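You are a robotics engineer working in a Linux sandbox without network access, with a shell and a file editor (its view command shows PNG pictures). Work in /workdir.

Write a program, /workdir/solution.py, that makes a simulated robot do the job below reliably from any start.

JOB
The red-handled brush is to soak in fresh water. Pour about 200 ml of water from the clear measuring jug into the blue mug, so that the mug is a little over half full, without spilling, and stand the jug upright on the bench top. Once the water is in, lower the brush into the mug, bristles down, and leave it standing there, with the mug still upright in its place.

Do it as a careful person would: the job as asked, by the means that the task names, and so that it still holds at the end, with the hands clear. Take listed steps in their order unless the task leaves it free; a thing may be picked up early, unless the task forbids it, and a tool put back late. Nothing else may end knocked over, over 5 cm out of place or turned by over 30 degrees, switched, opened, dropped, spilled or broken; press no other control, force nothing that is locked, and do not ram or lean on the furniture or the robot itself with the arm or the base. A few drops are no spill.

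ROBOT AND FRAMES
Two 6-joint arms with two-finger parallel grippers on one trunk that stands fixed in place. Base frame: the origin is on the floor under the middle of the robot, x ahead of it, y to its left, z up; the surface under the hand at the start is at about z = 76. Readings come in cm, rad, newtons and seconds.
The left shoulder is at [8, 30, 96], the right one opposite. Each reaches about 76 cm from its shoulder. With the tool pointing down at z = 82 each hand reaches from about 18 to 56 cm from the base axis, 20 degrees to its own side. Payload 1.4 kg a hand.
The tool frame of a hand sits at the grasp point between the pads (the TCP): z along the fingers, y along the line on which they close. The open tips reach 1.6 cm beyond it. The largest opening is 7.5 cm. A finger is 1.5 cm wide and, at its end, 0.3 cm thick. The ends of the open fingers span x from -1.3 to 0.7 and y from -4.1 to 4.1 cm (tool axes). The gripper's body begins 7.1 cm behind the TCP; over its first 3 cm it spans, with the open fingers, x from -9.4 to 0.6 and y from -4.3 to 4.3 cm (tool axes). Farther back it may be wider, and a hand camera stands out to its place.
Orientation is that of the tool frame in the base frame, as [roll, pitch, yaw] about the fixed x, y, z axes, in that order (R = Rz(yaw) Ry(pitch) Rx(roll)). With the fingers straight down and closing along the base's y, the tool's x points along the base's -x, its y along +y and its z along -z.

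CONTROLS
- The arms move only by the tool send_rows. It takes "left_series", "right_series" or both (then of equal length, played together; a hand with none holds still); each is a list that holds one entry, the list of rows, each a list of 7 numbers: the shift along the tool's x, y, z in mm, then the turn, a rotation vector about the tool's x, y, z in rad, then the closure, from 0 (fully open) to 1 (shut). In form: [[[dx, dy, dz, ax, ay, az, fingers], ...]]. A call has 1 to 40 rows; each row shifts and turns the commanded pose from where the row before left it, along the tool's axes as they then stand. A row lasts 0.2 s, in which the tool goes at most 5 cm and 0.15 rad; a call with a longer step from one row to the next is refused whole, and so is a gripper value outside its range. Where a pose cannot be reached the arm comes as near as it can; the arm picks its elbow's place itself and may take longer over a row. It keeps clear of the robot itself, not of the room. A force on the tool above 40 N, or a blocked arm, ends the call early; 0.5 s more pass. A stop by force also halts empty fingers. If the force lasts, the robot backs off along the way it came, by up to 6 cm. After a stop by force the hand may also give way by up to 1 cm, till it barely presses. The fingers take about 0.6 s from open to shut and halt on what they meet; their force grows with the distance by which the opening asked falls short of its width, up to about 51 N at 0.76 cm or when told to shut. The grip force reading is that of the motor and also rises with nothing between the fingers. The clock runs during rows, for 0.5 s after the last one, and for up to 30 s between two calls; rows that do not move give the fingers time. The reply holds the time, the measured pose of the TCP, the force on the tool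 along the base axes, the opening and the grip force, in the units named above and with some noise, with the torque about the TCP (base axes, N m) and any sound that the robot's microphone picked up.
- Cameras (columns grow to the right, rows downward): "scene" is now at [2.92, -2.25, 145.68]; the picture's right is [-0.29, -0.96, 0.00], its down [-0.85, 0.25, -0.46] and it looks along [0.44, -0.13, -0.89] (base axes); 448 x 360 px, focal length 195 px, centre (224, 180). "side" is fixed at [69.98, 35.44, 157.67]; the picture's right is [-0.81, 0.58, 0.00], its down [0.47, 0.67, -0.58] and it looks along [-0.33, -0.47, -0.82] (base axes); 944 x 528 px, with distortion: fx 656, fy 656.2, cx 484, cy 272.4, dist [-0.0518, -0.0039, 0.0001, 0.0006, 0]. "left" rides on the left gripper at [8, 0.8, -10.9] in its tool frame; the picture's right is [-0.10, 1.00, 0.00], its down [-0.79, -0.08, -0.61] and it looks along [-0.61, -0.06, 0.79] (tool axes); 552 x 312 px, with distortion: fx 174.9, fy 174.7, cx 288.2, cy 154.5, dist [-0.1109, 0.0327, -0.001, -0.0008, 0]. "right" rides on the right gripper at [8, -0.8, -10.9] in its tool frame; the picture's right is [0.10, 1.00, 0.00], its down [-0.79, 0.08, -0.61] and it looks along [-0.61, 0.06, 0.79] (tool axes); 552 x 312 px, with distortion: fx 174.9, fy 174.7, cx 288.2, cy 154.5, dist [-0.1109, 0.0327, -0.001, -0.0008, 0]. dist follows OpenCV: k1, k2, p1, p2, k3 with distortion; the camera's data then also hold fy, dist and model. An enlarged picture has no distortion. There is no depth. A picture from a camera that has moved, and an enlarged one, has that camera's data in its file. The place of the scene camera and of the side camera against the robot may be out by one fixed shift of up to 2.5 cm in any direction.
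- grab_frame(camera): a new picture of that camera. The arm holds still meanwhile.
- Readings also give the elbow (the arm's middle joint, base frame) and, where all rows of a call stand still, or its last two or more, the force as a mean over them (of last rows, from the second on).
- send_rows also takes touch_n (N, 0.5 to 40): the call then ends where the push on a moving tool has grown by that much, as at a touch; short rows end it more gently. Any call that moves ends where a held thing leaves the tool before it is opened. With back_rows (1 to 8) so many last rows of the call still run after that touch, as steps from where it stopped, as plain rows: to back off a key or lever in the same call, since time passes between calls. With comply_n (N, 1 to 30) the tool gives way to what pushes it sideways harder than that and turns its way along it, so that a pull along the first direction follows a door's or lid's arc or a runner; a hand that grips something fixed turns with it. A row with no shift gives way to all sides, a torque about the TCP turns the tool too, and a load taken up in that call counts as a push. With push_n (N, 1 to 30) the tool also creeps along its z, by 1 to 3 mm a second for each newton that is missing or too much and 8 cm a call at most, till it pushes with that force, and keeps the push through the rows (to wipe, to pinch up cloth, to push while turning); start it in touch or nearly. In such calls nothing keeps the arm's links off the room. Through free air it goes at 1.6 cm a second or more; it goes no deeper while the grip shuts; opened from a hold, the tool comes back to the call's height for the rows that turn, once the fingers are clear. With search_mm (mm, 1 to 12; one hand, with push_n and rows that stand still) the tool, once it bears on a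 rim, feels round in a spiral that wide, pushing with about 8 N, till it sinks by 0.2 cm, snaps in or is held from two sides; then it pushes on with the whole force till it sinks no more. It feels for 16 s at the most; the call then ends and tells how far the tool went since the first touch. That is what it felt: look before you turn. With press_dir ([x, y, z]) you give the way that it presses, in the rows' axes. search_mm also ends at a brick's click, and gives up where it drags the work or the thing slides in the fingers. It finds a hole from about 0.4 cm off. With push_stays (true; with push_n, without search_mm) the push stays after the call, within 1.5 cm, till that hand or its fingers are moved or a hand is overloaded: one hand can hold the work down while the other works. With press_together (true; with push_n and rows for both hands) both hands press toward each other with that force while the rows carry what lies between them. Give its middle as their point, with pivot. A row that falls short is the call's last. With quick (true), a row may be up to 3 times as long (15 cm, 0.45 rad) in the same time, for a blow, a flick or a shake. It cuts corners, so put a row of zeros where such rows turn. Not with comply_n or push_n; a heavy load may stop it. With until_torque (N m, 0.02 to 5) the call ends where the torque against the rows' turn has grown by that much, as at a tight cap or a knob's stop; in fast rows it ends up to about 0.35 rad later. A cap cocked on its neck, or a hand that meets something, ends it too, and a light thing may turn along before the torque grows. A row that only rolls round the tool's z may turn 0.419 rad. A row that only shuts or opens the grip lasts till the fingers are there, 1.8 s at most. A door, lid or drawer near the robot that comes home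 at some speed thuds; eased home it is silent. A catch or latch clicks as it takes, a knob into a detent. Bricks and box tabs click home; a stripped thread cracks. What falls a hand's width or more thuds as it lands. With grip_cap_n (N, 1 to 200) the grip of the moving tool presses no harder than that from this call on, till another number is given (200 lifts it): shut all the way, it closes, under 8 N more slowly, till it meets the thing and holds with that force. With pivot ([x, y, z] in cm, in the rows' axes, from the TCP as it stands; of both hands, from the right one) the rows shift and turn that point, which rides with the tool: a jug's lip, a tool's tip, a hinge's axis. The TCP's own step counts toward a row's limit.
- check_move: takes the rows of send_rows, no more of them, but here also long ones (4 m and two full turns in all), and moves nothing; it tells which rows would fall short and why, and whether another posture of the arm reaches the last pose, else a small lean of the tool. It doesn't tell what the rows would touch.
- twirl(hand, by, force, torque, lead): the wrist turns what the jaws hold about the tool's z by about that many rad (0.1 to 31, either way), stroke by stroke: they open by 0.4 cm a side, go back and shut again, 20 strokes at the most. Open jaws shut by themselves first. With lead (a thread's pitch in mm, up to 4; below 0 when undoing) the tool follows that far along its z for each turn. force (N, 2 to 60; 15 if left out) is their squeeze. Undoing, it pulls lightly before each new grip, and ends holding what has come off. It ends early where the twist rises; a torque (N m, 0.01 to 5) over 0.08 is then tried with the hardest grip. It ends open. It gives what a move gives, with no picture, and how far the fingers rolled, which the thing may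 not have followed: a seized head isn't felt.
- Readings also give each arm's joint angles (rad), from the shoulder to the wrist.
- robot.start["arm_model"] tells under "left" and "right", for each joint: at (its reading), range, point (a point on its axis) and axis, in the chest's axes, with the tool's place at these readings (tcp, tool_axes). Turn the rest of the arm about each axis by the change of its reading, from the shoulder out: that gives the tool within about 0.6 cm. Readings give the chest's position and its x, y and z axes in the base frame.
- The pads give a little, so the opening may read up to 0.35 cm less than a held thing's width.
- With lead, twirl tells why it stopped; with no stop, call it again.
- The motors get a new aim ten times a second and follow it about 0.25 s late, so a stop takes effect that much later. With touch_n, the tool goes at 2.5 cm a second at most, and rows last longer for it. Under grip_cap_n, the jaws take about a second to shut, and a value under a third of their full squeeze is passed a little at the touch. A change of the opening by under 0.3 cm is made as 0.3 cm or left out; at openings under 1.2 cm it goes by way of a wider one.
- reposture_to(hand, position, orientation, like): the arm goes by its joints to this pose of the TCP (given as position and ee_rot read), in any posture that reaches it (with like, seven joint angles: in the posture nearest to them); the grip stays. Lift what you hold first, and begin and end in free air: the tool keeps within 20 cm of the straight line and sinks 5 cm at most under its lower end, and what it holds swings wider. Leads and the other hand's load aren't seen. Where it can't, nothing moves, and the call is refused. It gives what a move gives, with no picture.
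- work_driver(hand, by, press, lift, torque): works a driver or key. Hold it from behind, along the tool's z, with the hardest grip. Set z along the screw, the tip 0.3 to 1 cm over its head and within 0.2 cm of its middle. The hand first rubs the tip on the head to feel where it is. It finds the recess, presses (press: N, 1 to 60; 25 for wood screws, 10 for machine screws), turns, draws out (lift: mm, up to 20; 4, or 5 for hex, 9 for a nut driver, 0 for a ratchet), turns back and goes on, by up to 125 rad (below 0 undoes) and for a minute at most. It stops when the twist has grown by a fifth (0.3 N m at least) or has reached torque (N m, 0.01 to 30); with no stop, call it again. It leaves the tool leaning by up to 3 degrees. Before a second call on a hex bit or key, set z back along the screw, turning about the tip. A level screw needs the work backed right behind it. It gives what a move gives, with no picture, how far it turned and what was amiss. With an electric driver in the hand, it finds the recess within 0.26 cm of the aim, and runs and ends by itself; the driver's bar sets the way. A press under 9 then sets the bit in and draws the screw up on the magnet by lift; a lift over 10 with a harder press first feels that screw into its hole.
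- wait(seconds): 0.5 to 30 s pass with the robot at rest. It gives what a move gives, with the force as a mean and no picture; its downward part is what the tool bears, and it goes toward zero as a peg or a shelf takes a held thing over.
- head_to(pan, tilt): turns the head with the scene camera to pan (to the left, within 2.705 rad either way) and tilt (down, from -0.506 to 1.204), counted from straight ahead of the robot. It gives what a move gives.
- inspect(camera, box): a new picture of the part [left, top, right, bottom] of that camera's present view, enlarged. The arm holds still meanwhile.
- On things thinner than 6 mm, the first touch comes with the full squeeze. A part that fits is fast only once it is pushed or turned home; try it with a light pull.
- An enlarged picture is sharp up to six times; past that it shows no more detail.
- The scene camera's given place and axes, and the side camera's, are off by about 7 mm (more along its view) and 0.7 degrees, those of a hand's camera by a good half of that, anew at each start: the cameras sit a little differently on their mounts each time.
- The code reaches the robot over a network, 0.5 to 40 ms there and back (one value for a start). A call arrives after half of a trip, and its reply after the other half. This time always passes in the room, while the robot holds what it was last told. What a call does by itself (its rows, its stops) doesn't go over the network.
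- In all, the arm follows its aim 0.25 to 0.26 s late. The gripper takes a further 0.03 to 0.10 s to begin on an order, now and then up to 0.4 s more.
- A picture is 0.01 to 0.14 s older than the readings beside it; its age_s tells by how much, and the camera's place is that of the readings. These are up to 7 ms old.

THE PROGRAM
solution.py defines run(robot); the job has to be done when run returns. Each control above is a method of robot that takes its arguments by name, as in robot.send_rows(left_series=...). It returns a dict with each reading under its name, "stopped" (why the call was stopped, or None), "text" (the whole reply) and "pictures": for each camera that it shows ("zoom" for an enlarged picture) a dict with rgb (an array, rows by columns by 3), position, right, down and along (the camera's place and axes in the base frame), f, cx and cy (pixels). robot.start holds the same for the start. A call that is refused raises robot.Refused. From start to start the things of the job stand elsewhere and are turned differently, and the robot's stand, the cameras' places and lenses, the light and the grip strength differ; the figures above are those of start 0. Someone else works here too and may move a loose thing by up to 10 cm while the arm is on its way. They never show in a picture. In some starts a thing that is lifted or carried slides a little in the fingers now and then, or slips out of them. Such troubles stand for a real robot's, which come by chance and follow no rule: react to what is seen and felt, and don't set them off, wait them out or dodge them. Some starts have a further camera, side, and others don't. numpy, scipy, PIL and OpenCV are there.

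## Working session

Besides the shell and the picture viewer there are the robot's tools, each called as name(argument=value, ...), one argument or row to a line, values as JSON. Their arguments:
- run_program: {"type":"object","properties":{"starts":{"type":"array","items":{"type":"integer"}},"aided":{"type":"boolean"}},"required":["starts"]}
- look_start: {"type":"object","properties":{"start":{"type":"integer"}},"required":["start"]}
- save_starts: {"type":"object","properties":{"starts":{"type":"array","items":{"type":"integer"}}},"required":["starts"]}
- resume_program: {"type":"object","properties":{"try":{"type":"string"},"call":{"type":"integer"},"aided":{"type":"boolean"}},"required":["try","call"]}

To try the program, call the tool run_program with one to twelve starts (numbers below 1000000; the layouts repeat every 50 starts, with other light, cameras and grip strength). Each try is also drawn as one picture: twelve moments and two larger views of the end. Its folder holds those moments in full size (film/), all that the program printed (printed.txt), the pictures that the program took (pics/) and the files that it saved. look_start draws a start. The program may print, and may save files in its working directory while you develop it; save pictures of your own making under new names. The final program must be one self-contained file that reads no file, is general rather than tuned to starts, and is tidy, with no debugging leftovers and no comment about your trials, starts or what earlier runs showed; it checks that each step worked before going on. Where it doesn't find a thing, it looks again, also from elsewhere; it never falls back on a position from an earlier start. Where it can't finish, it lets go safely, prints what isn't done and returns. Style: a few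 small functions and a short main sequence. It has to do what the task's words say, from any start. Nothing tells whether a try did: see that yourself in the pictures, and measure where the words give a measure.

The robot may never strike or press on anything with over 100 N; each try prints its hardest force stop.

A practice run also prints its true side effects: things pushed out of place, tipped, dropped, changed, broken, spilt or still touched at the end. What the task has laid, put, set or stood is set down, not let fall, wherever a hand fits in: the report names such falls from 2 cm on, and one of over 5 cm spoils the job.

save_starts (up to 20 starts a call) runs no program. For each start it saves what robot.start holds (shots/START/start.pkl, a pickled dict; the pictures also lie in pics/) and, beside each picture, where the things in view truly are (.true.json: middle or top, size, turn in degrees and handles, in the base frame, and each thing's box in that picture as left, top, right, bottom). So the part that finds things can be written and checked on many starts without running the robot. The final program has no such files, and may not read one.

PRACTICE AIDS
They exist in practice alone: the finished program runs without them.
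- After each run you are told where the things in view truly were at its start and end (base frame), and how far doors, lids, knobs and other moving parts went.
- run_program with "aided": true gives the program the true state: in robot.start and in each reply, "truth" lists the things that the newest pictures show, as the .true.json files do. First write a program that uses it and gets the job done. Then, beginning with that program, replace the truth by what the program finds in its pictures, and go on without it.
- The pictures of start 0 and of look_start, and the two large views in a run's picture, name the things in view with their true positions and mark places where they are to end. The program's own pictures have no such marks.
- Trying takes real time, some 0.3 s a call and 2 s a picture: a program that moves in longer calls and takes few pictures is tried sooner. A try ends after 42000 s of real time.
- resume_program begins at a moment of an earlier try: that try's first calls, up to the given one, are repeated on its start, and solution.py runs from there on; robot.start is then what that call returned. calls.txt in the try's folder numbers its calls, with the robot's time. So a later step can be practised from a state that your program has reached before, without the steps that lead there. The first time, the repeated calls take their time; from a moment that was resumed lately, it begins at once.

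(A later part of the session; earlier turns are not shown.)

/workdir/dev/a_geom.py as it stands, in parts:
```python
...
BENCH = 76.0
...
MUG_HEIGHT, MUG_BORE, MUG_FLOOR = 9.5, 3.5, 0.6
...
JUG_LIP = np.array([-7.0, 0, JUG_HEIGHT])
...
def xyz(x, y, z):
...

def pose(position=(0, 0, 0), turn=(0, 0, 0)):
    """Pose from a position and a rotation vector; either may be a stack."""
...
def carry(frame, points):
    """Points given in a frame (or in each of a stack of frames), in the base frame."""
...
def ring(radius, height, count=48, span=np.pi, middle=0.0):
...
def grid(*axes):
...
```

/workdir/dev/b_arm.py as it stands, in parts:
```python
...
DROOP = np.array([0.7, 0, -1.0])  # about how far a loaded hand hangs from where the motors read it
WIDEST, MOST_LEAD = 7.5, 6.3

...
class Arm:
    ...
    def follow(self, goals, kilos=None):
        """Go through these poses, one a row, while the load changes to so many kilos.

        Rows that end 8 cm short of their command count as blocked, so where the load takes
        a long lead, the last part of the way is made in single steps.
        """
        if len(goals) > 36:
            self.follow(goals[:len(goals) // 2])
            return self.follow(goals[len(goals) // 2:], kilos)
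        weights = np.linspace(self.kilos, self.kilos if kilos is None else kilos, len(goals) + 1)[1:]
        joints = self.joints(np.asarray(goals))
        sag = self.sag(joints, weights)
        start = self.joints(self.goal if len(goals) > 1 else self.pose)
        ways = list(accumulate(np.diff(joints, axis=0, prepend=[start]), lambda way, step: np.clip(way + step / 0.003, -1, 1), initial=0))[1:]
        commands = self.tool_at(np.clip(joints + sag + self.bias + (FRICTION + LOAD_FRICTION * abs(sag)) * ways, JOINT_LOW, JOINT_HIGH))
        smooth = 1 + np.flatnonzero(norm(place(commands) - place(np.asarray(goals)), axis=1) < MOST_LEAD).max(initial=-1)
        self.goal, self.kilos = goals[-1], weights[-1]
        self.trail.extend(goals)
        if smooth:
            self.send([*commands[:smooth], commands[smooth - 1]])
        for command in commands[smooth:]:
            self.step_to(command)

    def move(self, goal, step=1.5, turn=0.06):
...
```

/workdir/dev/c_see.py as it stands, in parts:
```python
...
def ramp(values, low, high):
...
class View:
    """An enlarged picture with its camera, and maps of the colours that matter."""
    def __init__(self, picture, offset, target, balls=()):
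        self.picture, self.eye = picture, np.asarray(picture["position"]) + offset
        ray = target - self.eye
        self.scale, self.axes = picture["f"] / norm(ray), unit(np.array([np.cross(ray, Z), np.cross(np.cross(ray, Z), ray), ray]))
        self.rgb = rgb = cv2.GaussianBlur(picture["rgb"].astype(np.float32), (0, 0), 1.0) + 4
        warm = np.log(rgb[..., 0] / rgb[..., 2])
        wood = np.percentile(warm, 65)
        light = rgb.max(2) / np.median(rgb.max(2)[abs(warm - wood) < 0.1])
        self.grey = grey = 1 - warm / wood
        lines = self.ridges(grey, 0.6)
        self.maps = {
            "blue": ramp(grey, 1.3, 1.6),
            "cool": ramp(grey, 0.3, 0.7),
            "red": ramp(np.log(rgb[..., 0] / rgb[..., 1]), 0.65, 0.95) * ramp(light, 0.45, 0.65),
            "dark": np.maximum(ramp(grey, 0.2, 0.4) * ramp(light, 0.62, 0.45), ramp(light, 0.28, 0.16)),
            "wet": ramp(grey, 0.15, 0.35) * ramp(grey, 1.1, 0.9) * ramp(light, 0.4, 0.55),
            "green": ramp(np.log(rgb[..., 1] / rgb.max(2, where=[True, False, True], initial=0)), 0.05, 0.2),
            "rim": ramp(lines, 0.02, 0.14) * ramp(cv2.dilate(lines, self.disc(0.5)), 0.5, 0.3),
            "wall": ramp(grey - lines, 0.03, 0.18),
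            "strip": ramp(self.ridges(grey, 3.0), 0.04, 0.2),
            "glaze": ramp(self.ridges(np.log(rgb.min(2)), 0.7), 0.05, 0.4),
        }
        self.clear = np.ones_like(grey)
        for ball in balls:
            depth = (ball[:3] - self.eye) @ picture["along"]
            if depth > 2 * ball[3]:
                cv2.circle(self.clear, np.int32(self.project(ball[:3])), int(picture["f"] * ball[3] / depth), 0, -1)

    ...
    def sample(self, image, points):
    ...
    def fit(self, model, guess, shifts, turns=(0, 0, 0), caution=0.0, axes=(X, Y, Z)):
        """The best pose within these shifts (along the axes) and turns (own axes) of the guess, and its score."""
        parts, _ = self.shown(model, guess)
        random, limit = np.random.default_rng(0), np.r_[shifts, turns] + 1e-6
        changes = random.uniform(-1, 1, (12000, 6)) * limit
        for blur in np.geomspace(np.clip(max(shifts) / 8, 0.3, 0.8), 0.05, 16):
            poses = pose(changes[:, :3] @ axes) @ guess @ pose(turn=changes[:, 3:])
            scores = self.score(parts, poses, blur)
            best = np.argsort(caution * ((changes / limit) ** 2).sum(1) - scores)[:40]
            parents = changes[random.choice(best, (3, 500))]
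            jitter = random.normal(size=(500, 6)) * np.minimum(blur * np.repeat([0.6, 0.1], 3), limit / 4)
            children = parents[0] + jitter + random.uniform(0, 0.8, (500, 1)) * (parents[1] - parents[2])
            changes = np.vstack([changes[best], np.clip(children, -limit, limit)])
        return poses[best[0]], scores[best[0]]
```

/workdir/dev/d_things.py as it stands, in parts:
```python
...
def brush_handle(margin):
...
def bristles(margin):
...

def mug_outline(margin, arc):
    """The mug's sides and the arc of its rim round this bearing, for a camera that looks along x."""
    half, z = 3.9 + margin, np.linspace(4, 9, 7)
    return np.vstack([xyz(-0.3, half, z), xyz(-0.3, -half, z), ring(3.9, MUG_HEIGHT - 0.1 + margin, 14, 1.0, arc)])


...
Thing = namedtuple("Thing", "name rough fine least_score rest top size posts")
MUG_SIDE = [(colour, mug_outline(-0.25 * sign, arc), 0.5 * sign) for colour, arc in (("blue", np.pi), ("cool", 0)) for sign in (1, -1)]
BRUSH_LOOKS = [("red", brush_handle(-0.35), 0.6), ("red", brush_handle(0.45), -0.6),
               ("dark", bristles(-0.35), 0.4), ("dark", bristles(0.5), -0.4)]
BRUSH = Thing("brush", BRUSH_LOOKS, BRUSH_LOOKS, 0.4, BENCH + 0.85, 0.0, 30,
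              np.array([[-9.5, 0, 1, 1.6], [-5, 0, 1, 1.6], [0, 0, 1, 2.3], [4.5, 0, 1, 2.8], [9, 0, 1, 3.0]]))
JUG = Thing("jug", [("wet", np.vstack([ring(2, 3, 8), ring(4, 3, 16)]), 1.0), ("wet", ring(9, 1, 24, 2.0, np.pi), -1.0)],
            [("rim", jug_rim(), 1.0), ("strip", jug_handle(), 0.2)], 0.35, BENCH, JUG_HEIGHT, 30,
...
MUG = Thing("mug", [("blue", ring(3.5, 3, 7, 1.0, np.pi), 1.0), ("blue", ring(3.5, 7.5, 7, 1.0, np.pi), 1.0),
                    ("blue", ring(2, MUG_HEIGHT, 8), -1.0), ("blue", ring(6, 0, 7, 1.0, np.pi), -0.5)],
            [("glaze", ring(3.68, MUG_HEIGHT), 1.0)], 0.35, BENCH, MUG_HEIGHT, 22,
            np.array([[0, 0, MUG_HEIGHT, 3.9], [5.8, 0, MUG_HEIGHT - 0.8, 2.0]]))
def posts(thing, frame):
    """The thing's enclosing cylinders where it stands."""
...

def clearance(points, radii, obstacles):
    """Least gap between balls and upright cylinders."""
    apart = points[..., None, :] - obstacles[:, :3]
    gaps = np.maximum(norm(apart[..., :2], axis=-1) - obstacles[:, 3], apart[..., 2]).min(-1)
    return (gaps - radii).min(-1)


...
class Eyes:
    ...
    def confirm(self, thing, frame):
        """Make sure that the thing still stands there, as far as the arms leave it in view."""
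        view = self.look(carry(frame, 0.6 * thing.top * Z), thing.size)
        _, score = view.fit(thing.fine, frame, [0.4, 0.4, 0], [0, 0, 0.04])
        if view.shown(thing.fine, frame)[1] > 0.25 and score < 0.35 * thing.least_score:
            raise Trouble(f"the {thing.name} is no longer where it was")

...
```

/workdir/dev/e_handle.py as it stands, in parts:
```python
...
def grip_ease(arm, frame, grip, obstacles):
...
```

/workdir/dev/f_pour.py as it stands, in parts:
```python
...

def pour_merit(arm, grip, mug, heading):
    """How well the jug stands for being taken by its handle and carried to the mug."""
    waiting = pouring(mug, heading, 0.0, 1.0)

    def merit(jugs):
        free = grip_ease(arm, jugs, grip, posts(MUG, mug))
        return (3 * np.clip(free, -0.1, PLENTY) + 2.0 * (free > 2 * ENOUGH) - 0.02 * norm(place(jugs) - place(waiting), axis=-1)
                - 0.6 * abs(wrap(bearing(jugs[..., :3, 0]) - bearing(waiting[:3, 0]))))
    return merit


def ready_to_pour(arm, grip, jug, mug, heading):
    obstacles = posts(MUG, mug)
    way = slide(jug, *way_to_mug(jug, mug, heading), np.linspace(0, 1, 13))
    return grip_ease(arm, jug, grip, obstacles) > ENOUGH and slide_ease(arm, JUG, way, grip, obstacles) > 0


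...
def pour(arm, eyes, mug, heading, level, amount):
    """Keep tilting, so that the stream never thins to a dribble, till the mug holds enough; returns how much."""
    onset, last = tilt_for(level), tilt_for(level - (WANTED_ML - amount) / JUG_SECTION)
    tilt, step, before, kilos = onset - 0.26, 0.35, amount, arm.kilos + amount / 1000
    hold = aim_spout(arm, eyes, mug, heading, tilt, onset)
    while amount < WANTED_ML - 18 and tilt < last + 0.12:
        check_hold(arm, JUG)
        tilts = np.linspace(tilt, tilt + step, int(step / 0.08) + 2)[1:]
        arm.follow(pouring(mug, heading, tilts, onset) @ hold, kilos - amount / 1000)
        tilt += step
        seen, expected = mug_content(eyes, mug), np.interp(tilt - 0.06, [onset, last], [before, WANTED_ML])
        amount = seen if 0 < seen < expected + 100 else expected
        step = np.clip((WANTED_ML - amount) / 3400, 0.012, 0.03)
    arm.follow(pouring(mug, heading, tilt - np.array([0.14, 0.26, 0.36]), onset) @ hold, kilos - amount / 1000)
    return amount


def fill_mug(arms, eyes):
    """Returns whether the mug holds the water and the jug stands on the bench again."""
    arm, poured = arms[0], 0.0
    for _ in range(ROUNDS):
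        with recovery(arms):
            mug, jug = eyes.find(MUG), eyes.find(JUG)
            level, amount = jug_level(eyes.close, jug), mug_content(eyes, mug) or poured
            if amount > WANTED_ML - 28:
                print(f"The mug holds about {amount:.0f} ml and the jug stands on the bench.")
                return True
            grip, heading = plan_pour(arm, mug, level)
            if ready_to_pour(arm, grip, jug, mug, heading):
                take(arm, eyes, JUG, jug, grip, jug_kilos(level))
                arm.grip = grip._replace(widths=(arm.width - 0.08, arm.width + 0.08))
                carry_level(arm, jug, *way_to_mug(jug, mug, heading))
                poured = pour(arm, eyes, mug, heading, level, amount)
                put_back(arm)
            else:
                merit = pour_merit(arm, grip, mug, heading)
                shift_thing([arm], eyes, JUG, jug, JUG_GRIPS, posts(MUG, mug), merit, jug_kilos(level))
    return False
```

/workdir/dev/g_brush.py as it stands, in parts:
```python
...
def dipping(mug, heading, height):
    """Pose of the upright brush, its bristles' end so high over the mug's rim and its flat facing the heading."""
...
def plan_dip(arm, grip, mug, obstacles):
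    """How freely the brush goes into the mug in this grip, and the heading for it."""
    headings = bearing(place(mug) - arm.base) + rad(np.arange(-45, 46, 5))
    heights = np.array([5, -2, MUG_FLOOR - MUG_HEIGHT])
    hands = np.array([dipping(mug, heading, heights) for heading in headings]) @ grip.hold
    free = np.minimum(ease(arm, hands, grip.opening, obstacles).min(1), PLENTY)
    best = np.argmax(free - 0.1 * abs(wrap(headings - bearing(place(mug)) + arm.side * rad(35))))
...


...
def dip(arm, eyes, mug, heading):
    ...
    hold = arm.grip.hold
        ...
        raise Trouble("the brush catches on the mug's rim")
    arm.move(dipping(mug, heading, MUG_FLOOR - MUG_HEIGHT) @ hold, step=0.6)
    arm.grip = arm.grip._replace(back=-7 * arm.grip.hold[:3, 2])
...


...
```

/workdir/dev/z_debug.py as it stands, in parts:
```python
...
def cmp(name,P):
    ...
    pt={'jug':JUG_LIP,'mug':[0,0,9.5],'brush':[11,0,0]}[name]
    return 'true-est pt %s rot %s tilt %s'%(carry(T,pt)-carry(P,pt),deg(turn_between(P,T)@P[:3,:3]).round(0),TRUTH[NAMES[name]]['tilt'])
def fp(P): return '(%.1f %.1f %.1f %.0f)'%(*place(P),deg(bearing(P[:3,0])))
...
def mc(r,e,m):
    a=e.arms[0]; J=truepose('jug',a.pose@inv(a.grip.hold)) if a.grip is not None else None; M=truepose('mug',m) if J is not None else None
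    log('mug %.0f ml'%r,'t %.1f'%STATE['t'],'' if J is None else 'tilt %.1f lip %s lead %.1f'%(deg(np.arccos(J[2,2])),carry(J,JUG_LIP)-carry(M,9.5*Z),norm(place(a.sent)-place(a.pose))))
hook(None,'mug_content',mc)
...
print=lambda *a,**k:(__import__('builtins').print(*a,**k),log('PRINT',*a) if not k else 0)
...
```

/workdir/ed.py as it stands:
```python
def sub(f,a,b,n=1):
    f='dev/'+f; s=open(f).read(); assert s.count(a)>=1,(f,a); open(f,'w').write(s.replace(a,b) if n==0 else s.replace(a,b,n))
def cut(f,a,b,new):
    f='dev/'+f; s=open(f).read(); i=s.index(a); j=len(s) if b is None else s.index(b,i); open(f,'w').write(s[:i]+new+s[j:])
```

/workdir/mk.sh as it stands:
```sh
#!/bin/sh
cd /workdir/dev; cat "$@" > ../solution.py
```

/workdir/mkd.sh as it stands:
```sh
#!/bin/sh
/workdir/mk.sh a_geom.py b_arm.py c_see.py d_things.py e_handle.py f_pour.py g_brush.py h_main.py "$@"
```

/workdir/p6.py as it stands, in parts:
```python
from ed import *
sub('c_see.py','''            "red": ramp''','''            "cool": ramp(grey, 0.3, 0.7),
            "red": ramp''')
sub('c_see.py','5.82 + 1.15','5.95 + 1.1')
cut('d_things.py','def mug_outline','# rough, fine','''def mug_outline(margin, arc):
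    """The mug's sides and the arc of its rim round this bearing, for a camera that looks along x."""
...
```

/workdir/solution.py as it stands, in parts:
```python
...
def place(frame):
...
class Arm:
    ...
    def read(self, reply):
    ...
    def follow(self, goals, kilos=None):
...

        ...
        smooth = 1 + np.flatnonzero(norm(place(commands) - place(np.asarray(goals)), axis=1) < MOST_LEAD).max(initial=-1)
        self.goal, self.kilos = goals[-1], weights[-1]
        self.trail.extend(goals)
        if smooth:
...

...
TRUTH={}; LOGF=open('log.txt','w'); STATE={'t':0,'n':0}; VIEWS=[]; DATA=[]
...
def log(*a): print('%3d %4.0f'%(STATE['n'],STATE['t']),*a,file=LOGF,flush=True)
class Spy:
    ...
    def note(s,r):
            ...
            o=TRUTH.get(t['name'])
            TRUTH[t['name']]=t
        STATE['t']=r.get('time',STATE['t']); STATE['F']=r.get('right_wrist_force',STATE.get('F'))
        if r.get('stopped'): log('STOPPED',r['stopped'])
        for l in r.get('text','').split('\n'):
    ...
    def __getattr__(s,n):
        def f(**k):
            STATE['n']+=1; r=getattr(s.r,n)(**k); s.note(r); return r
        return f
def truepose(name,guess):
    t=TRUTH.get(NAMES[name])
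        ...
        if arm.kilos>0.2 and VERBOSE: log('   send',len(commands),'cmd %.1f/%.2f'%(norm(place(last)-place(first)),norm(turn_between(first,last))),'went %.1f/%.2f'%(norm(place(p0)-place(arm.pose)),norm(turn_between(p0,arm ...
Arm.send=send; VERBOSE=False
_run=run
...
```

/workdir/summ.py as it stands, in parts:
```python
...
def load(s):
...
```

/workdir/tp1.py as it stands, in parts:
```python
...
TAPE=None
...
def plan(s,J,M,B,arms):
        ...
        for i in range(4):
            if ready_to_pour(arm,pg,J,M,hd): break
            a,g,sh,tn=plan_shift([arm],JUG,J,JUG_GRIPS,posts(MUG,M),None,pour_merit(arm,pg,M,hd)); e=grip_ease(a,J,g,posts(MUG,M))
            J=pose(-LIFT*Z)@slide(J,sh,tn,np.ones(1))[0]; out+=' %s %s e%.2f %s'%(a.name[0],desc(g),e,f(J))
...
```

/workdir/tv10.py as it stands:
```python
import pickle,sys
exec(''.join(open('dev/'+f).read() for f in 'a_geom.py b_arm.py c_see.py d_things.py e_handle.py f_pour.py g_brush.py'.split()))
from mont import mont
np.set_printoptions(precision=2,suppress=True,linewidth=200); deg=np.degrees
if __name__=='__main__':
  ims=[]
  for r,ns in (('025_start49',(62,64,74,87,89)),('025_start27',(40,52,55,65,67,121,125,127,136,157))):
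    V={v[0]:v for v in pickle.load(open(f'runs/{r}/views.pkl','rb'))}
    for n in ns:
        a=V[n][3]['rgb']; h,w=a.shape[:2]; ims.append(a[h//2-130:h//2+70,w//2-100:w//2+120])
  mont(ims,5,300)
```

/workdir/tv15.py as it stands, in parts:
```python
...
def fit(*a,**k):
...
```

View /workdir/pics/m1.png

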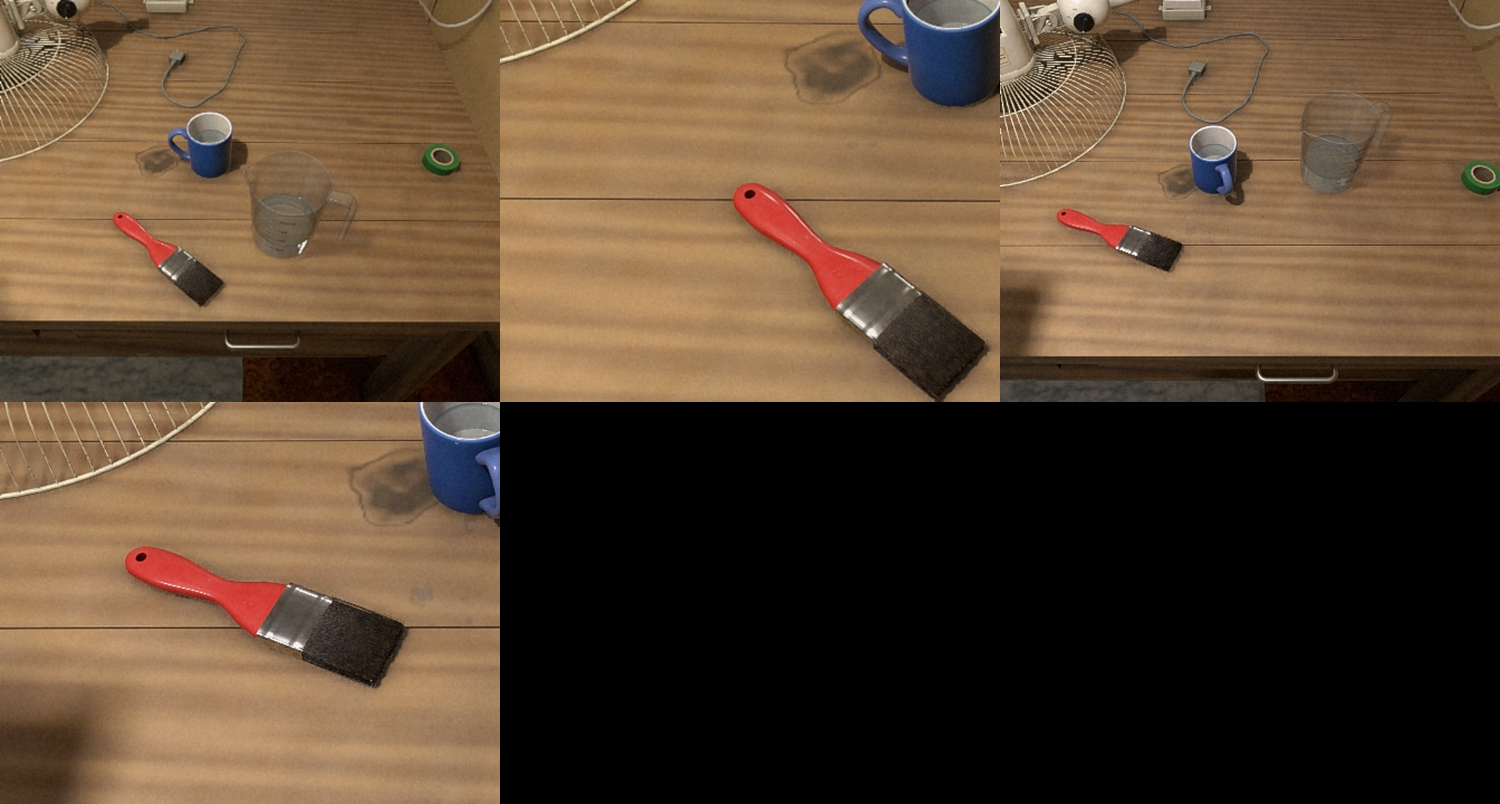

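```bash
cd /workdir; cat > p7.py <<'E'
from ed import *
cut('d_things.py','BRUSH_LOOKS = ','JUG = Thing','''BRUSH = Thing("brush", [("red", brush_handle(-0.9), 0.6), ("red", brush_handle(1.2), -0.3), ("dark", bristles(-1.3), 0.4)],
              [("red", brush_handle(-0.35), 0.6), ("red", brush_handle(0.45), -0.6),
               ("dark", bristles(-0.35), 0.4), ("dark", bristles(0.5), -0.4)], 0.5, BENCH + 0.85, 0.0, 30,
              np.array([[-9.5, 0, 1, 1.6], [-5, 0, 1, 1.6], [0, 0, 1, 2.3], [4.5, 0, 1, 2.8], [9, 0, 1, 3.0]]))
''')
sub('c_see.py','np.maximum(ramp(grey, 0.2, 0.4) * ramp(light, 0.62, 0.45), ramp(light, 0.28, 0.16))','np.maximum(ramp(grey, 0.2, 0.4) * ramp(light, 0.62, 0.45), ramp(light, 0.28, 0.16)) * ramp(grey, 1.8, 1.4)')
sub('c_see.py','(12000, 6)','(20000, 6)')
sub('d_things.py','score < 0.35 * thing.least_score','score < 0.3 * thing.least_score')
E
python p7.py; time python tv15.py brush 025 026 029 030;  python tv14.py 029_start48 $(cd runs; ls -d 030_*) | grep brush | awk 'NR%2'
```

```text
runs/029_start48 232 brush [-0.29  0.28  0.9   0.81  0.82 -1.23 -0.59]
runs/030_start12 160 brush [-0.35 -0.02  0.97  0.84  0.84 -1.5  -0.34]
runs/030_start22 193 brush [-5.99 -6.82  0.88  0.71  0.42  0.31 -0.43]
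runs/030_start31 135 brush [ 0.8   0.47  0.85  0.77  0.77  0.41 -1.23]
runs/030_start40 162 brush [-8.36 25.3   0.4   0.    0.92  9.    9.  ]
runs/030_start40 188 brush [-15.11  -9.23   0.5    0.28   0.85   9.     9.  ]
brush 43 
 [-0.27  0.41  0.87  0.77  0.77  0.44  0.11] 
 [-15.11  -9.23   0.4    0.     0.42  -1.5   -1.23] 
 [ 0.85 25.3   0.99  0.94  0.94  9.    9.  ]
029_start48 brush 0.54 0.77 0.94  -0.4 [ 0.4  0.2 -0.2] [ 0. -1. -0.]
030_start12 brush 0.65 0.73 0.99   2.1 [-0.3  0.2  0.1] [ 1. -1.  1.]
030_start14 brush 0.55 0.71 0.98  -2.1 [ 0.3  0.1 -0.1] [ 1. -2.  4.]
030_start15 brush 0.65 0.80 0.79  -0.4 [-0.5  0.1  0.3] [ 1. -0. -2.]
030_start19 brush 0.57 0.35 0.95  -0.1 [-1.  -0.1  0.1] [ 0. -2.  2.]
030_start22 brush 0.72 0.46 0.92  -2.1 [-0.6  0.2  0.3] [ 1. -1.  0.]
030_start31 brush 0.33 0.53 0.89   2.8 [0.2 0.2 0.2] [ 0.  2. -1.]
030_start39 brush 0.59 0.66 0.91  -1.3 [-0.6  0.1  0.1] [ 0. -1. -0.]
030_start40 brush 0.67 0.64 1.00  -1.3 [-1.   0.1  0.6] [ 0. -1.  1.]
030_start42 brush 0.60 0.63 0.75   0.5 [-0.2  0.1  0.1] [-0. -1.  0.]
030_start7 brush 0.64 0.64 0.87  -1.2 [-0.2 -0.1 -0.2] [-0. -2.  2.]
real	0m18.235s
user	0m17.771s
sys	0m1.005s
```

```bash
cd /workdir; cat > p8.py <<'E'
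from ed import *
cut('d_things.py','BRUSH = Thing','JUG = Thing','''BRUSH = Thing("brush", brush_looks(-0.9, 2.0), brush_looks(-0.35, 0.45), 0.5, BENCH + 0.85, 0.0, 30,
              np.array([[-9.5, 0, 1, 1.6], [-5, 0, 1, 1.6], [0, 0, 1, 2.3], [4.5, 0, 1, 2.8], [9, 0, 1, 3.0]]))
''')
cut('d_things.py','def mug_outline','def mug_outline','''def brush_looks(inside, outside):
    return [("red", brush_handle(inside), 0.6), ("red", brush_handle(outside), -0.6),
            ("dark", bristles(inside), 0.4), ("dark", bristles(outside), -0.4)]


''')
E
python p8.py; time python tv15.py brush 025 026 029 030; cat > tv16.py <<'E'
from tv10 import *
V={v[0]:v for v in pickle.load(open('runs/030_start22/views.pkl','rb'))}
import time
x=V[192]; v=View(x[3],x[1],x[2][0]); rng=np.random.default_rng(1); out=[]
for i in range(40):
    g=pose(x[2][0]+[*rng.uniform(-8,8,2),0],Z*rng.uniform(-3,3)); t=time.time(); r,s=v.fit(BRUSH.rough,g,[28,38,0],[0,0,np.pi]); out.append(s)
print(np.array(out),time.time()-t)
E
python tv16.py
```

```text
runs/029_start48 232 brush [-0.26  0.27  0.89  0.81  0.82 -1.23 -0.59]
runs/030_start12 160 brush [-0.29 -0.02  0.97  0.84  0.84 -1.5  -0.34]
runs/030_start22 193 brush [-5.98 -6.56  0.85  0.71  0.42  0.32 -0.43]
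runs/030_start31 135 brush [ 0.69  0.49  0.8   0.76  0.77  0.41 -1.2 ]
brush 43 
 [ 0.26  0.08  0.87  0.8   0.77  0.04 -0.29] 
 [-5.98 -6.56  0.6   0.66  0.42 -1.5  -1.2 ] 
 [0.76 0.71 0.98 0.94 0.94 0.56 0.96]
[0.85 0.85 0.85 0.85 0.85 0.85 0.85 0.85 0.85 0.85 0.85 0.85 0.85 0.85 0.85 0.85 0.85 0.85 0.85 0.85 0.85 0.85 0.85 0.85 0.85 0.85 0.85 0.85 0.85 0.85 0.85 0.85 0.85 0.85 0.85 0.85 0.85 0.85 0.85
 0.85] 0.11598467826843262
real	0m19.699s
user	0m19.156s
sys	0m1.149s
```

```bash
cd /workdir; python - <<'E'
s=open('runs/030_start15/solution.py').read()
s=s.replace("VERBOSE=False","VERBOSE=True")
s=s.replace("            TRUTH[t['name']]=t\n","            TRUTH[t['name']]=t\n            if t['name']=='insulating tape' and o and o['centre']!=t['centre']: log('TAPE',t['centre'])\n")
s=s.replace("STATE['n']+=1; r=","STATE['n']+=1\n            if STATE['n']>180: raise KeyError('enough')\n            r=")
s=s.replace("        self.goal, self.kilos = goals[-1], weights[-1]\n","        if self.kilos>.2 and len(goals)<6: log('   leads',norm(place(commands) - place(np.asarray(goals)), axis=1),norm(place(commands)-place(self.pose),axis=1),self.bias*100)\n        self.goal, self.kilos = goals[-1], weights[-1]\n")
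open('solution.py','w').write(s)
E
```

```text
(no output)
```

run_program(
  starts=[15],
  aided=true,
)

```text
start 15: the program crashed; ended at 214 s after 180 calls; force stops 0; side effects: none; picture: runs/031_start15/film.png
truly, at the start (base frame, cm): measuring jug middle [57.5, -17.3, 83.2], turned -158.0 degrees; mug middle [53.9, 6.7, 80.7], turned 139.0 degrees; wooden bench top top [73.0, 35.0, 76.0], turned -90.0 degrees; dusting brush middle [53.0, 22.0, 76.8], turned -180.0 degrees; insulating tape middle [59.0, -35.0, 76.9], turned -90.0 degrees; right bench drawer middle [50.4, -1.0, 63.6], slid to 0.0 (shut 0.0, open 34.0); black speed dial middle [84.0, 36.5, 91.8], turned to 0.0 degrees (shut 0.0, open 135.0)
truly, at the end (base frame, cm): measuring jug middle [62.7, -14.4, 83.2], turned -38.0 degrees; mug middle [53.9, 6.7, 80.7], turned 139.0 degrees; wooden bench top top [73.0, 35.0, 76.0], turned -90.0 degrees; dusting brush middle [46.1, 24.3, 76.8], turned -142.0 degrees; insulating tape middle [59.0, -35.0, 76.9], turned -90.0 degrees
truly, parts that move: right bench drawer slides from 0 (shut) to 340 (open) mm: 0 at the start, 0 to 0 on the way, 0 at the end; black speed dial turns from 0 (shut) to 135 (open) degrees: 0 at the start, 0 to 0 on the way, 0 at the end; neck bracket turns from 0 (shut) to 35 (open) degrees: -0 at the start, -0 to -0 on the way, -0 at the end; motor shaft turns from 0 (shut) to 360 (open) degrees: 0 at the start, 0 to 0 on the way, 0 at the end; swing knob slides from 0 (shut) to 8 (open) mm: 0 at the start, 0 to 0 on the way, 0 at the end
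h], commands[smooth - 1]])
    ~~~~~~~~~^^^^^^^^^^^^^^^^^^^^^^^^^^^^^^^^^^^^^^^^^^^^
  File "solution.py", line 1076, in send
    try: _send(arm,commands)
         ~~~~~^^^^^^^^^^^^^^
  File "solution.py", line 197, in send
    self.order(self.robot.send_rows, part[-1], **{self.name + "_series": [rows]})
    ~~~~~~~~~~^^^^^^^^^^^^^^^^^^^^^^^^^^^^^^^^^^^^^^^^^^^^^^^^^^^^^^^^^^^^^^^^^^^
  File "solution.py", line 187, in order
    raise Trouble(f"the {self.name} arm stopped short: {reply['stopped'] or 'out of reach'}")
<run_path>.Trouble: the left arm stopped short: stopped in row 7 (left hand): the held thing left the tool; the commanded pose is now the measured one

During handling of the above exception, another exception occurred:

Traceback (most recent call last):
  File "solution.py", line 1084, in run
    try: _run(Spy(robot))
         ~~~~^^^^^^^^^^^^
  File "solution.py", line 993, in run
    elif not stand_brush(arms, eyes):
             ~~~~~~~~~~~^^^^^^^^^^^^
  File "solution.py", line 957, in stand_brush
    with recovery(arms):
         ~~~~~~~~^^^^^^
  File "solution.py", line 671, in recovery
    put_back(arm)
    ~~~~~~~~^^^^^
  File "solution.py", line 658, in put_back
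    arm.release()
    ~~~~~~~~~~~^^
  File "solution.py", line 278, in release
    self.park(height)
    ~~~~~~~~~^^^^^^^^
  File "solution.py", line 269, in park
    self.step_to(self.goal)
    ~~~~~~~~~~~~^^^^^^^^^^^
  File "solution.py", line 200, in step_to
    self.order(self.robot.reposture_to, command, hand=self.name, position=place(command).tolist(), like=self.angles,
    ~~~~~~~~~~^^^^^^^^^^^^^^^^^^^^^^^^^^^^^^^^^^^^^^^^^^^^^^^^^^^^^^^^^^^^^^^^^^^^^^^^^^^^^^^^^^^^^^^^^^^^^^^^^^^^^^
  File "solution.py", line 177, in order
    reply = control(**arguments)
  File "solution.py", line 1017, in f
    if STATE['n']>180: raise KeyError('enough')
                       ^^^^^^^^^^^^^^^^^^^^^^^^
KeyError: 'enough'
```

```bash
cd /workdir; ./mkd.sh z_debug.py; awk '$1>=58 && $1<=125' runs/031_start15/log.txt | sed -e 's/true-est pt//' -e 's/share//' | cut -c1-210; grep -c . runs/031_start15/log.txt; grep -E "TAPE|STOP" runs/031_start15/log.txt
```

```text
 58   85 held jug side1/15 w0.91 err [-0.3  0.5 -0. ]  [-0.4 -0.3 -0.6] rot [ 0. -3.  3.] tilt 1
 59   87    send 8 cmd 8.9/0.15 went 1.5/0.03 lead 6.9/0.16 dq [-0.  -6.4 -2.7 -8.8  2.2  4.9] F [1.7, 0.7, -10.5]
 60   88    leads [7.] [7.6] [-0.1 -0.6  0.4 -0.5  0.2 -0.7]
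 61   89 held jug side1/15 w0.87 err [ 0.  -0.1  0.1]  [-0.2  0.2 -1.7] rot [-2. -5.  2.] tilt 6
 61   89    leads [6.9 7.3 7.6 7.8] [6.8 7.1 7.4 7.5] [-0.1 -0.6  0.4 -0.5  0.2 -0.7]
 66   92 confirm mug s0.74  1.00  [ 0. -0. -0.] ro
 67   92 inhand s0.48 w0.87 tilt 6.9 lead 7.7 err [-0.  -0.1  0.1]  [ 0.6 -0.  -0.8] rot [-2.  1.  0.] tilt 7 rel [  4.4 -11.2   5.6]
 68   93    send 2 cmd 1.6/0.13 went 1.5/0.15 lead 4.7/0.14 dq [ 0.  -2.7 -1.7 -9.7  1.2  4.4] F [0.0, 0.7, -3.3]
 87  107    leads [7.2] [6.7] [ 0.  -0.2  0.   1.4 -0.  -0.3]
 89  108 inhand s0.44 w0.94 tilt 35.3 lead 7.0 err [ 0.1 -0.   0.1]  [ 1.2  0.1 -1.2] rot [-1.  2.  0.] tilt 34 rel [ 2.5 -1.9  5.3]
 91  108 across s0.30 [-0.2 -0.2 -1. ]
 91  108 depth s0.80  1.00 [ 0.7 -0.1 -1.2]  [0.5 0.2 0.1] rot [-1.  2.  0.] tilt 34
 92  108 confirm mug s0.74  1.00  [ 0. -0. -0.] ro
 92  108    leads [7.4 6.9 6.5 6.5] [7.3 6.8 6.5 6.6] [ 0.  -0.2  0.   1.4 -0.  -0.3]
 96  111    leads [9.2 9.2 9.1 9.1 9. ] [10.6 11.6 12.2 12.9 13.6] [ 0.  -0.2  0.   1.4 -0.  -0.3]
102  115 mug 0 ml t 115.2 tilt 52.0 lip [-1.1 -0.5  3.4] lead 8.9
102  115    leads [8.5] [8.8] [ 0.  -0.2  0.   1.4 -0.  -0.3]
104  116 mug 0 ml t 116.0 tilt 53.1 lip [-1.  -0.4  3.2] lead 8.6
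104  116    leads [8.] [8.5] [ 0.  -0.2  0.   1.4 -0.  -0.3]
106  117 mug 0 ml t 116.9 tilt 55.2 lip [-1.  -0.5  2.7] lead 8.5
106  117    leads [8.1] [9.] [ 0.  -0.2  0.   1.4 -0.  -0.3]
108  118 mug 70 ml t 117.8 tilt 57.0 lip [-1.2 -0.4  2.7] lead 8.5
108  118    leads [8.3] [9.] [ 0.  -0.2  0.   1.4 -0.  -0.3]
110  119 mug 86 ml t 118.6 tilt 58.9 lip [-1.4 -0.6  3.3] lead 8.2
110  119    leads [7.6] [7.9] [ 0.  -0.2  0.   1.4 -0.  -0.3]
112  120 mug 131 ml t 119.5 tilt 60.1 lip [-0.9 -0.3  3.3] lead 7.5
112  120    leads [6.8] [6.9] [ 0.  -0.2  0.   1.4 -0.  -0.3]
114  120 mug 165 ml t 120.3 tilt 62.1 lip [-1.  -0.3  2.9] lead 6.9
114  120    leads [6.5] [6.7] [ 0.  -0.2  0.   1.4 -0.  -0.3]
116  121 mug 196 ml t 121.2 tilt 62.9 lip [-1.2 -0.5  2.9] lead 6.6
116  121    leads [4.5 4.4 4.3] [3.4 3.5 3.9] [ 0.  -0.2  0.   1.4 -0.  -0.3]
117  123    send 4 cmd 7.0/0.37 went 5.2/0.37 lead 4.4/0.15 dq [ -0.4  -2.1  -1.  -11.9   1.    1.1] F [-0.3, 1.1, -2.3]
118  129    send 28 cmd 17.4/0.69 went 16.5/0.67 lead 3.3/0.09 dq [-0.3 -1.3 -3.1 -5.1  3.   2.9] F [-6.1, 0.4, -2.8]
118  129    leads [3.5] [3.3] [-0.   0.5 -0.2  0.7  0.3 -0.9]
119  130    send 2 cmd 0.2/0.02 went 0.2/0.02 lead 3.2/0.09 dq [-0.  -1.3 -2.3 -6.3  2.2  3.2] F [-7.9, -0.1, -1.1]
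120  132    send 9 cmd 3.1/0.02 went 0.6/0.05 lead 0.3/0.02 dq [ 0.1  1.3 -0.8 -2.7  0.3  0.8] F [-2.3, -0.2, 2.0]
84
175  204 STOPPED stopped in row 7 (left hand): the held thing left the tool; the commanded pose is now the measured one
```

```bash
cd /workdir; cat > p9.py <<'E'
from ed import *
sub('b_arm.py','7.5, 6.3','7.5, 5.5')
sub('b_arm.py','Rows that end 8 cm short of their command count as blocked','Rows that end far short of their command count as blocked')
sub('d_things.py','''def clearance(''','''def tape_posts(view):
    """Small cylinders that cover the green tape."""
    points = xyz(*grid(np.arange(30, 85, 1.5), np.arange(-50, 40, 1.5)), BENCH + 1.8)
    points = points[view.sample(view.maps["green"], points) > 0.6]
    return np.c_[points, np.ones(len(points))]


def clearance(''')
sub('f_pour.py','def pour_merit(arm, grip, mug, heading):','def pour_merit(arm, grip, mug, heading, obstacles):')
sub('f_pour.py','free = grip_ease(arm, jugs, grip, posts(MUG, mug))','free = grip_ease(arm, jugs, grip, obstacles)')
sub('f_pour.py','''def ready_to_pour(arm, grip, jug, mug, heading):
    obstacles = posts(MUG, mug)
''','''def ready_to_pour(arm, grip, jug, mug, heading, obstacles):
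''')
sub('f_pour.py','''            if ready_to_pour(arm, grip, jug, mug, heading):''','''            obstacles = np.vstack([posts(MUG, mug), tape_posts(eyes.bench)])
            if ready_to_pour(arm, grip, jug, mug, heading, obstacles):''')
sub('f_pour.py','pour_merit(arm, grip, mug, heading)\n','pour_merit(arm, grip, mug, heading, obstacles)\n')
sub('f_pour.py','JUG_GRIPS, posts(MUG, mug), merit','JUG_GRIPS, obstacles, merit')
sub('f_pour.py','WANTED_ML - 18','WANTED_ML - 22')
sub('g_brush.py','arm.move(dipping(mug, heading, MUG_FLOOR - MUG_HEIGHT) @ hold, step=0.6)','arm.move(dipping(mug, heading, -MUG_HEIGHT) @ hold, step=0.6)')
sub('g_brush.py','MUG_FLOOR - MUG_HEIGHT])','-MUG_HEIGHT])')
sub('z_debug.py',"            TRUTH[t['name']]=t\n","            TRUTH[t['name']]=t\n            if t['name'] in ('insulating tape','mug') and o and norm(np.subtract(o['centre'],t['centre']))>.15: log('MOVED',t['name'],t['centre'])\n")
sub('z_debug.py',"lead %.1f'%(deg(np.arccos(J[2,2])),carry(J,JUG_LIP)-carry(M,9.5*Z),","err %s lead %.1f'%(deg(np.arccos(J[2,2])),carry(J,JUG_LIP)-carry(M,9.5*Z),place(a.pose)-place(a.goal),")
s=open('tp1.py').read()
s=s.replace("ready_to_pour(arm,pg,J,M,hd)","ready_to_pour(arm,pg,J,M,hd,OB)").replace("JUG_GRIPS,posts(MUG,M),None,pour_merit(arm,pg,M,hd))","JUG_GRIPS,OB,None,pour_merit(arm,pg,M,hd,OB))").replace("    try:\n","    OB=np.vstack([posts(MUG,M),np.c_[ring(2.5,77.8,12)+[*TAPE[0,:2],0],np.ones(12)]])\n    try:\n")
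open('tp1.py','w').write(s)
E
python p9.py; python tp1.py | cut -d'|' -f1 | paste - - | cut -c1-170; python tp1.py | grep -cE "FAIL|TROUBLE"; cat > t13.py <<'E'
from tv10 import *
import glob
for r in sorted(glob.glob('runs/030_*')+glob.glob('runs/026_*')):
    x=[v for v in pickle.load(open(r+'/views.pkl','rb')) if v[2][1]==70][3]; p=tape_posts(View(x[3],x[1],x[2][0])); print(r[5:],len(p),p.mean(0)[:2] if len(p) else '',np.ptp(p,axis=0)[:2] if len(p) else '')
E
python t13.py; ./mkd.sh z_debug.py
```

```text
0 g15 100 r rim-78/25 e0.52 (60,-18,-73) 	1 g15 110 r rim-118/50 e0.35 (60,-18,-77) 
2 g15 95 r rim-69/38 e0.44 (60,-18,-82) 	3 g15 105 r rim61/50 e0.64 (52,-18,-32) 
4 g15 110 r rim-88/50 e0.49 (52,-6,-85) 	5 g15 110 
6 g15 100 r rim-63/25 e0.46 (60,-18,-79) 	7 g5 80 r rim-86/25 e0.70 (56,-2,-106) 
8 g15 100 r rim58/50 e0.45 (56,-14,-74) 	9 g15 105 r rim108/25 e0.30 (44,-22,-66) 
10 g15 100 r rim-78/25 e0.51 (60,-22,-85) 	11 g15 100 r rim-95/38 e0.53 (56,-22,-89) 
12 g15 100 r rim-50/38 e0.36 (52,-14,-117) 	13 g15 110 r rim-93/25 e0.66 (44,-22,-66) 
14 g15 105 r rim-56/25 e0.40 (52,-14,-99) 	15 g15 105 r rim-110/38 e0.54 (60,-14,-74) 
16 g15 100 	17 g15 95 
18 g15 85 r rim99/38 e0.41 (48,-26,-77) 	19 g15 100 
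20 g15 100 r rim-63/25 e0.55 (60,-14,-71) 	21 g15 110 
22 g15 95 r rim118/50 e0.28 (52,-18,-128) 	23 g15 110 r rim-110/38 e0.41 (56,-22,-73) 
24 g15 110 r rim-93/25 e0.68 (52,-26,-84) 	25 g15 110 r rim-84/38 e0.31 (56,-18,-70) 
26 g15 90 	27 g15 110 
28 g15 105 r rim-69/38 e0.34 (60,-18,-76) 	29 g15 90 
30 g15 105 r rim46/50 e0.38 (44,-14,-20) 	31 g15 105 r rim61/50 e0.70 (48,-14,-31) 
32 g15 95 	33 g15 110 r rim76/50 e0.66 (44,-22,-63) 
34 g15 100 r rim106/50 e0.29 (52,-22,-79) 	35 g15 110 r rim-76/50 e0.68 (56,-18,-67) 
36 g15 110 r rim-93/25 e0.71 (56,-22,-70) 	37 g15 110 r rim-69/38 e0.48 (56,-14,-70) 
38 g15 85 	39 g15 90 r rim-103/50 e0.65 (60,-14,-88) 
40 g15 105 r rim-116/25 e0.41 (60,-14,-73) 	41 g15 110 r rim-56/25 e0.34 (52,-14,-96) 
42 g5 80 r rim-73/50 e0.57 (60,-14,-123) 	43 g15 90 r rim91/50 e0.65 (48,-26,-80) 
44 g15 100 r rim123/25 e0.41 (48,-26,-77) r side1 e0.35 (60,-22,-89) 	45 g15 110 r rim-58/50 e0.38 (60,-22,-137) 
46 g15 110 r rim-93/25 e0.30 (56,-18,-65) 	47 g15 105 
48 g15 100 	49 g15 105 
0
026_start0 10 [ 58.05 -45.05] [6. 6.]
026_start10 10 [ 57.45 -44.15] [4.5 6. ]
026_start27 11 [ 58.09 -38.27] [6.  4.5]
026_start38 10 [ 63.   -43.25] [6. 6.]
026_start48 12 [ 62.88 -39.5 ] [6. 6.]
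026_start7 9 [ 63.   -40.17] [6.  4.5]
030_start12 11 [ 58.5  -40.59] [6. 6.]
030_start14 10 [ 58.65 -35.  ] [4.5 6. ]
030_start15 13 [ 58.27 -34.77] [6. 6.]
030_start19 10 [ 57.9 -44.9] [6. 6.]
030_start22 10 [ 62.7 -39.5] [6. 6.]
030_start31 9 [ 52.33 -39.83] [6.  4.5]
030_start39 10 [ 54.   -33.95] [6.  4.5]
030_start40 12 [ 62.75 -34.62] [6. 6.]
030_start42 10 [ 62.4 -39.5] [6.  4.5]
030_start7 9 [ 62.83 -39.67] [6.  4.5]
```

```bash
cd /workdir; ls; ls dev; wc -l dev/*.py; cat mkd.sh
```

```text
dev
dev_bak1
dev_bak2
dev_bak3
ed.py
fitshape.py
mk.sh
mkd.sh
mont.py
p1.py
p2.py
p3.py
p4.py
p5.py
p6.py
p7.py
p8.py
p9.py
pics
runs
shots
sim1.py
solution.py
start0
summ.py
t1.py
t10.py
t11.py
t12.py
t13.py
t2.py
t3.py
t4.py
t5.py
t6.py
t7.py
t8.py
t9.py
tp1.py
tp2.py
tp3.py
tv1.py
tv10.py
tv11.py
tv12.py
tv13.py
tv14.py
tv15.py
tv16.py
tv2.py
tv3.py
tv4.py
tv5.py
tv6.py
tv7.py
tv8.py
tv9.py
v1.py
a_geom.py
b_arm.py
c_see.py
d_things.py
e1.py
e10.py
e2.py
e3.py
e4.py
e5.py
e6.py
e7.py
e8.py
e9.py
e_handle.py
f_pour.py
g_brush.py
h_main.py
lib0.py
lib1.py
plan0.py
x1.py
z_debug.py
   98 dev/a_geom.py
  186 dev/b_arm.py
   80 dev/c_see.py
  207 dev/d_things.py
   20 dev/e1.py
   39 dev/e10.py
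   42 dev/e2.py
   16 dev/e3.py
   54 dev/e4.py
   27 dev/e5.py
   32 dev/e6.py
   20 dev/e7.py
   15 dev/e8.py
   43 dev/e9.py
  170 dev/e_handle.py
  146 dev/f_pour.py
  110 dev/g_brush.py
   18 dev/h_main.py
   83 dev/lib0.py
   26 dev/lib1.py
   26 dev/plan0.py
   18 dev/x1.py
   89 dev/z_debug.py
 1565 total
#!/bin/sh
/workdir/mk.sh a_geom.py b_arm.py c_see.py d_things.py e_handle.py f_pour.py g_brush.py h_main.py "$@"
```

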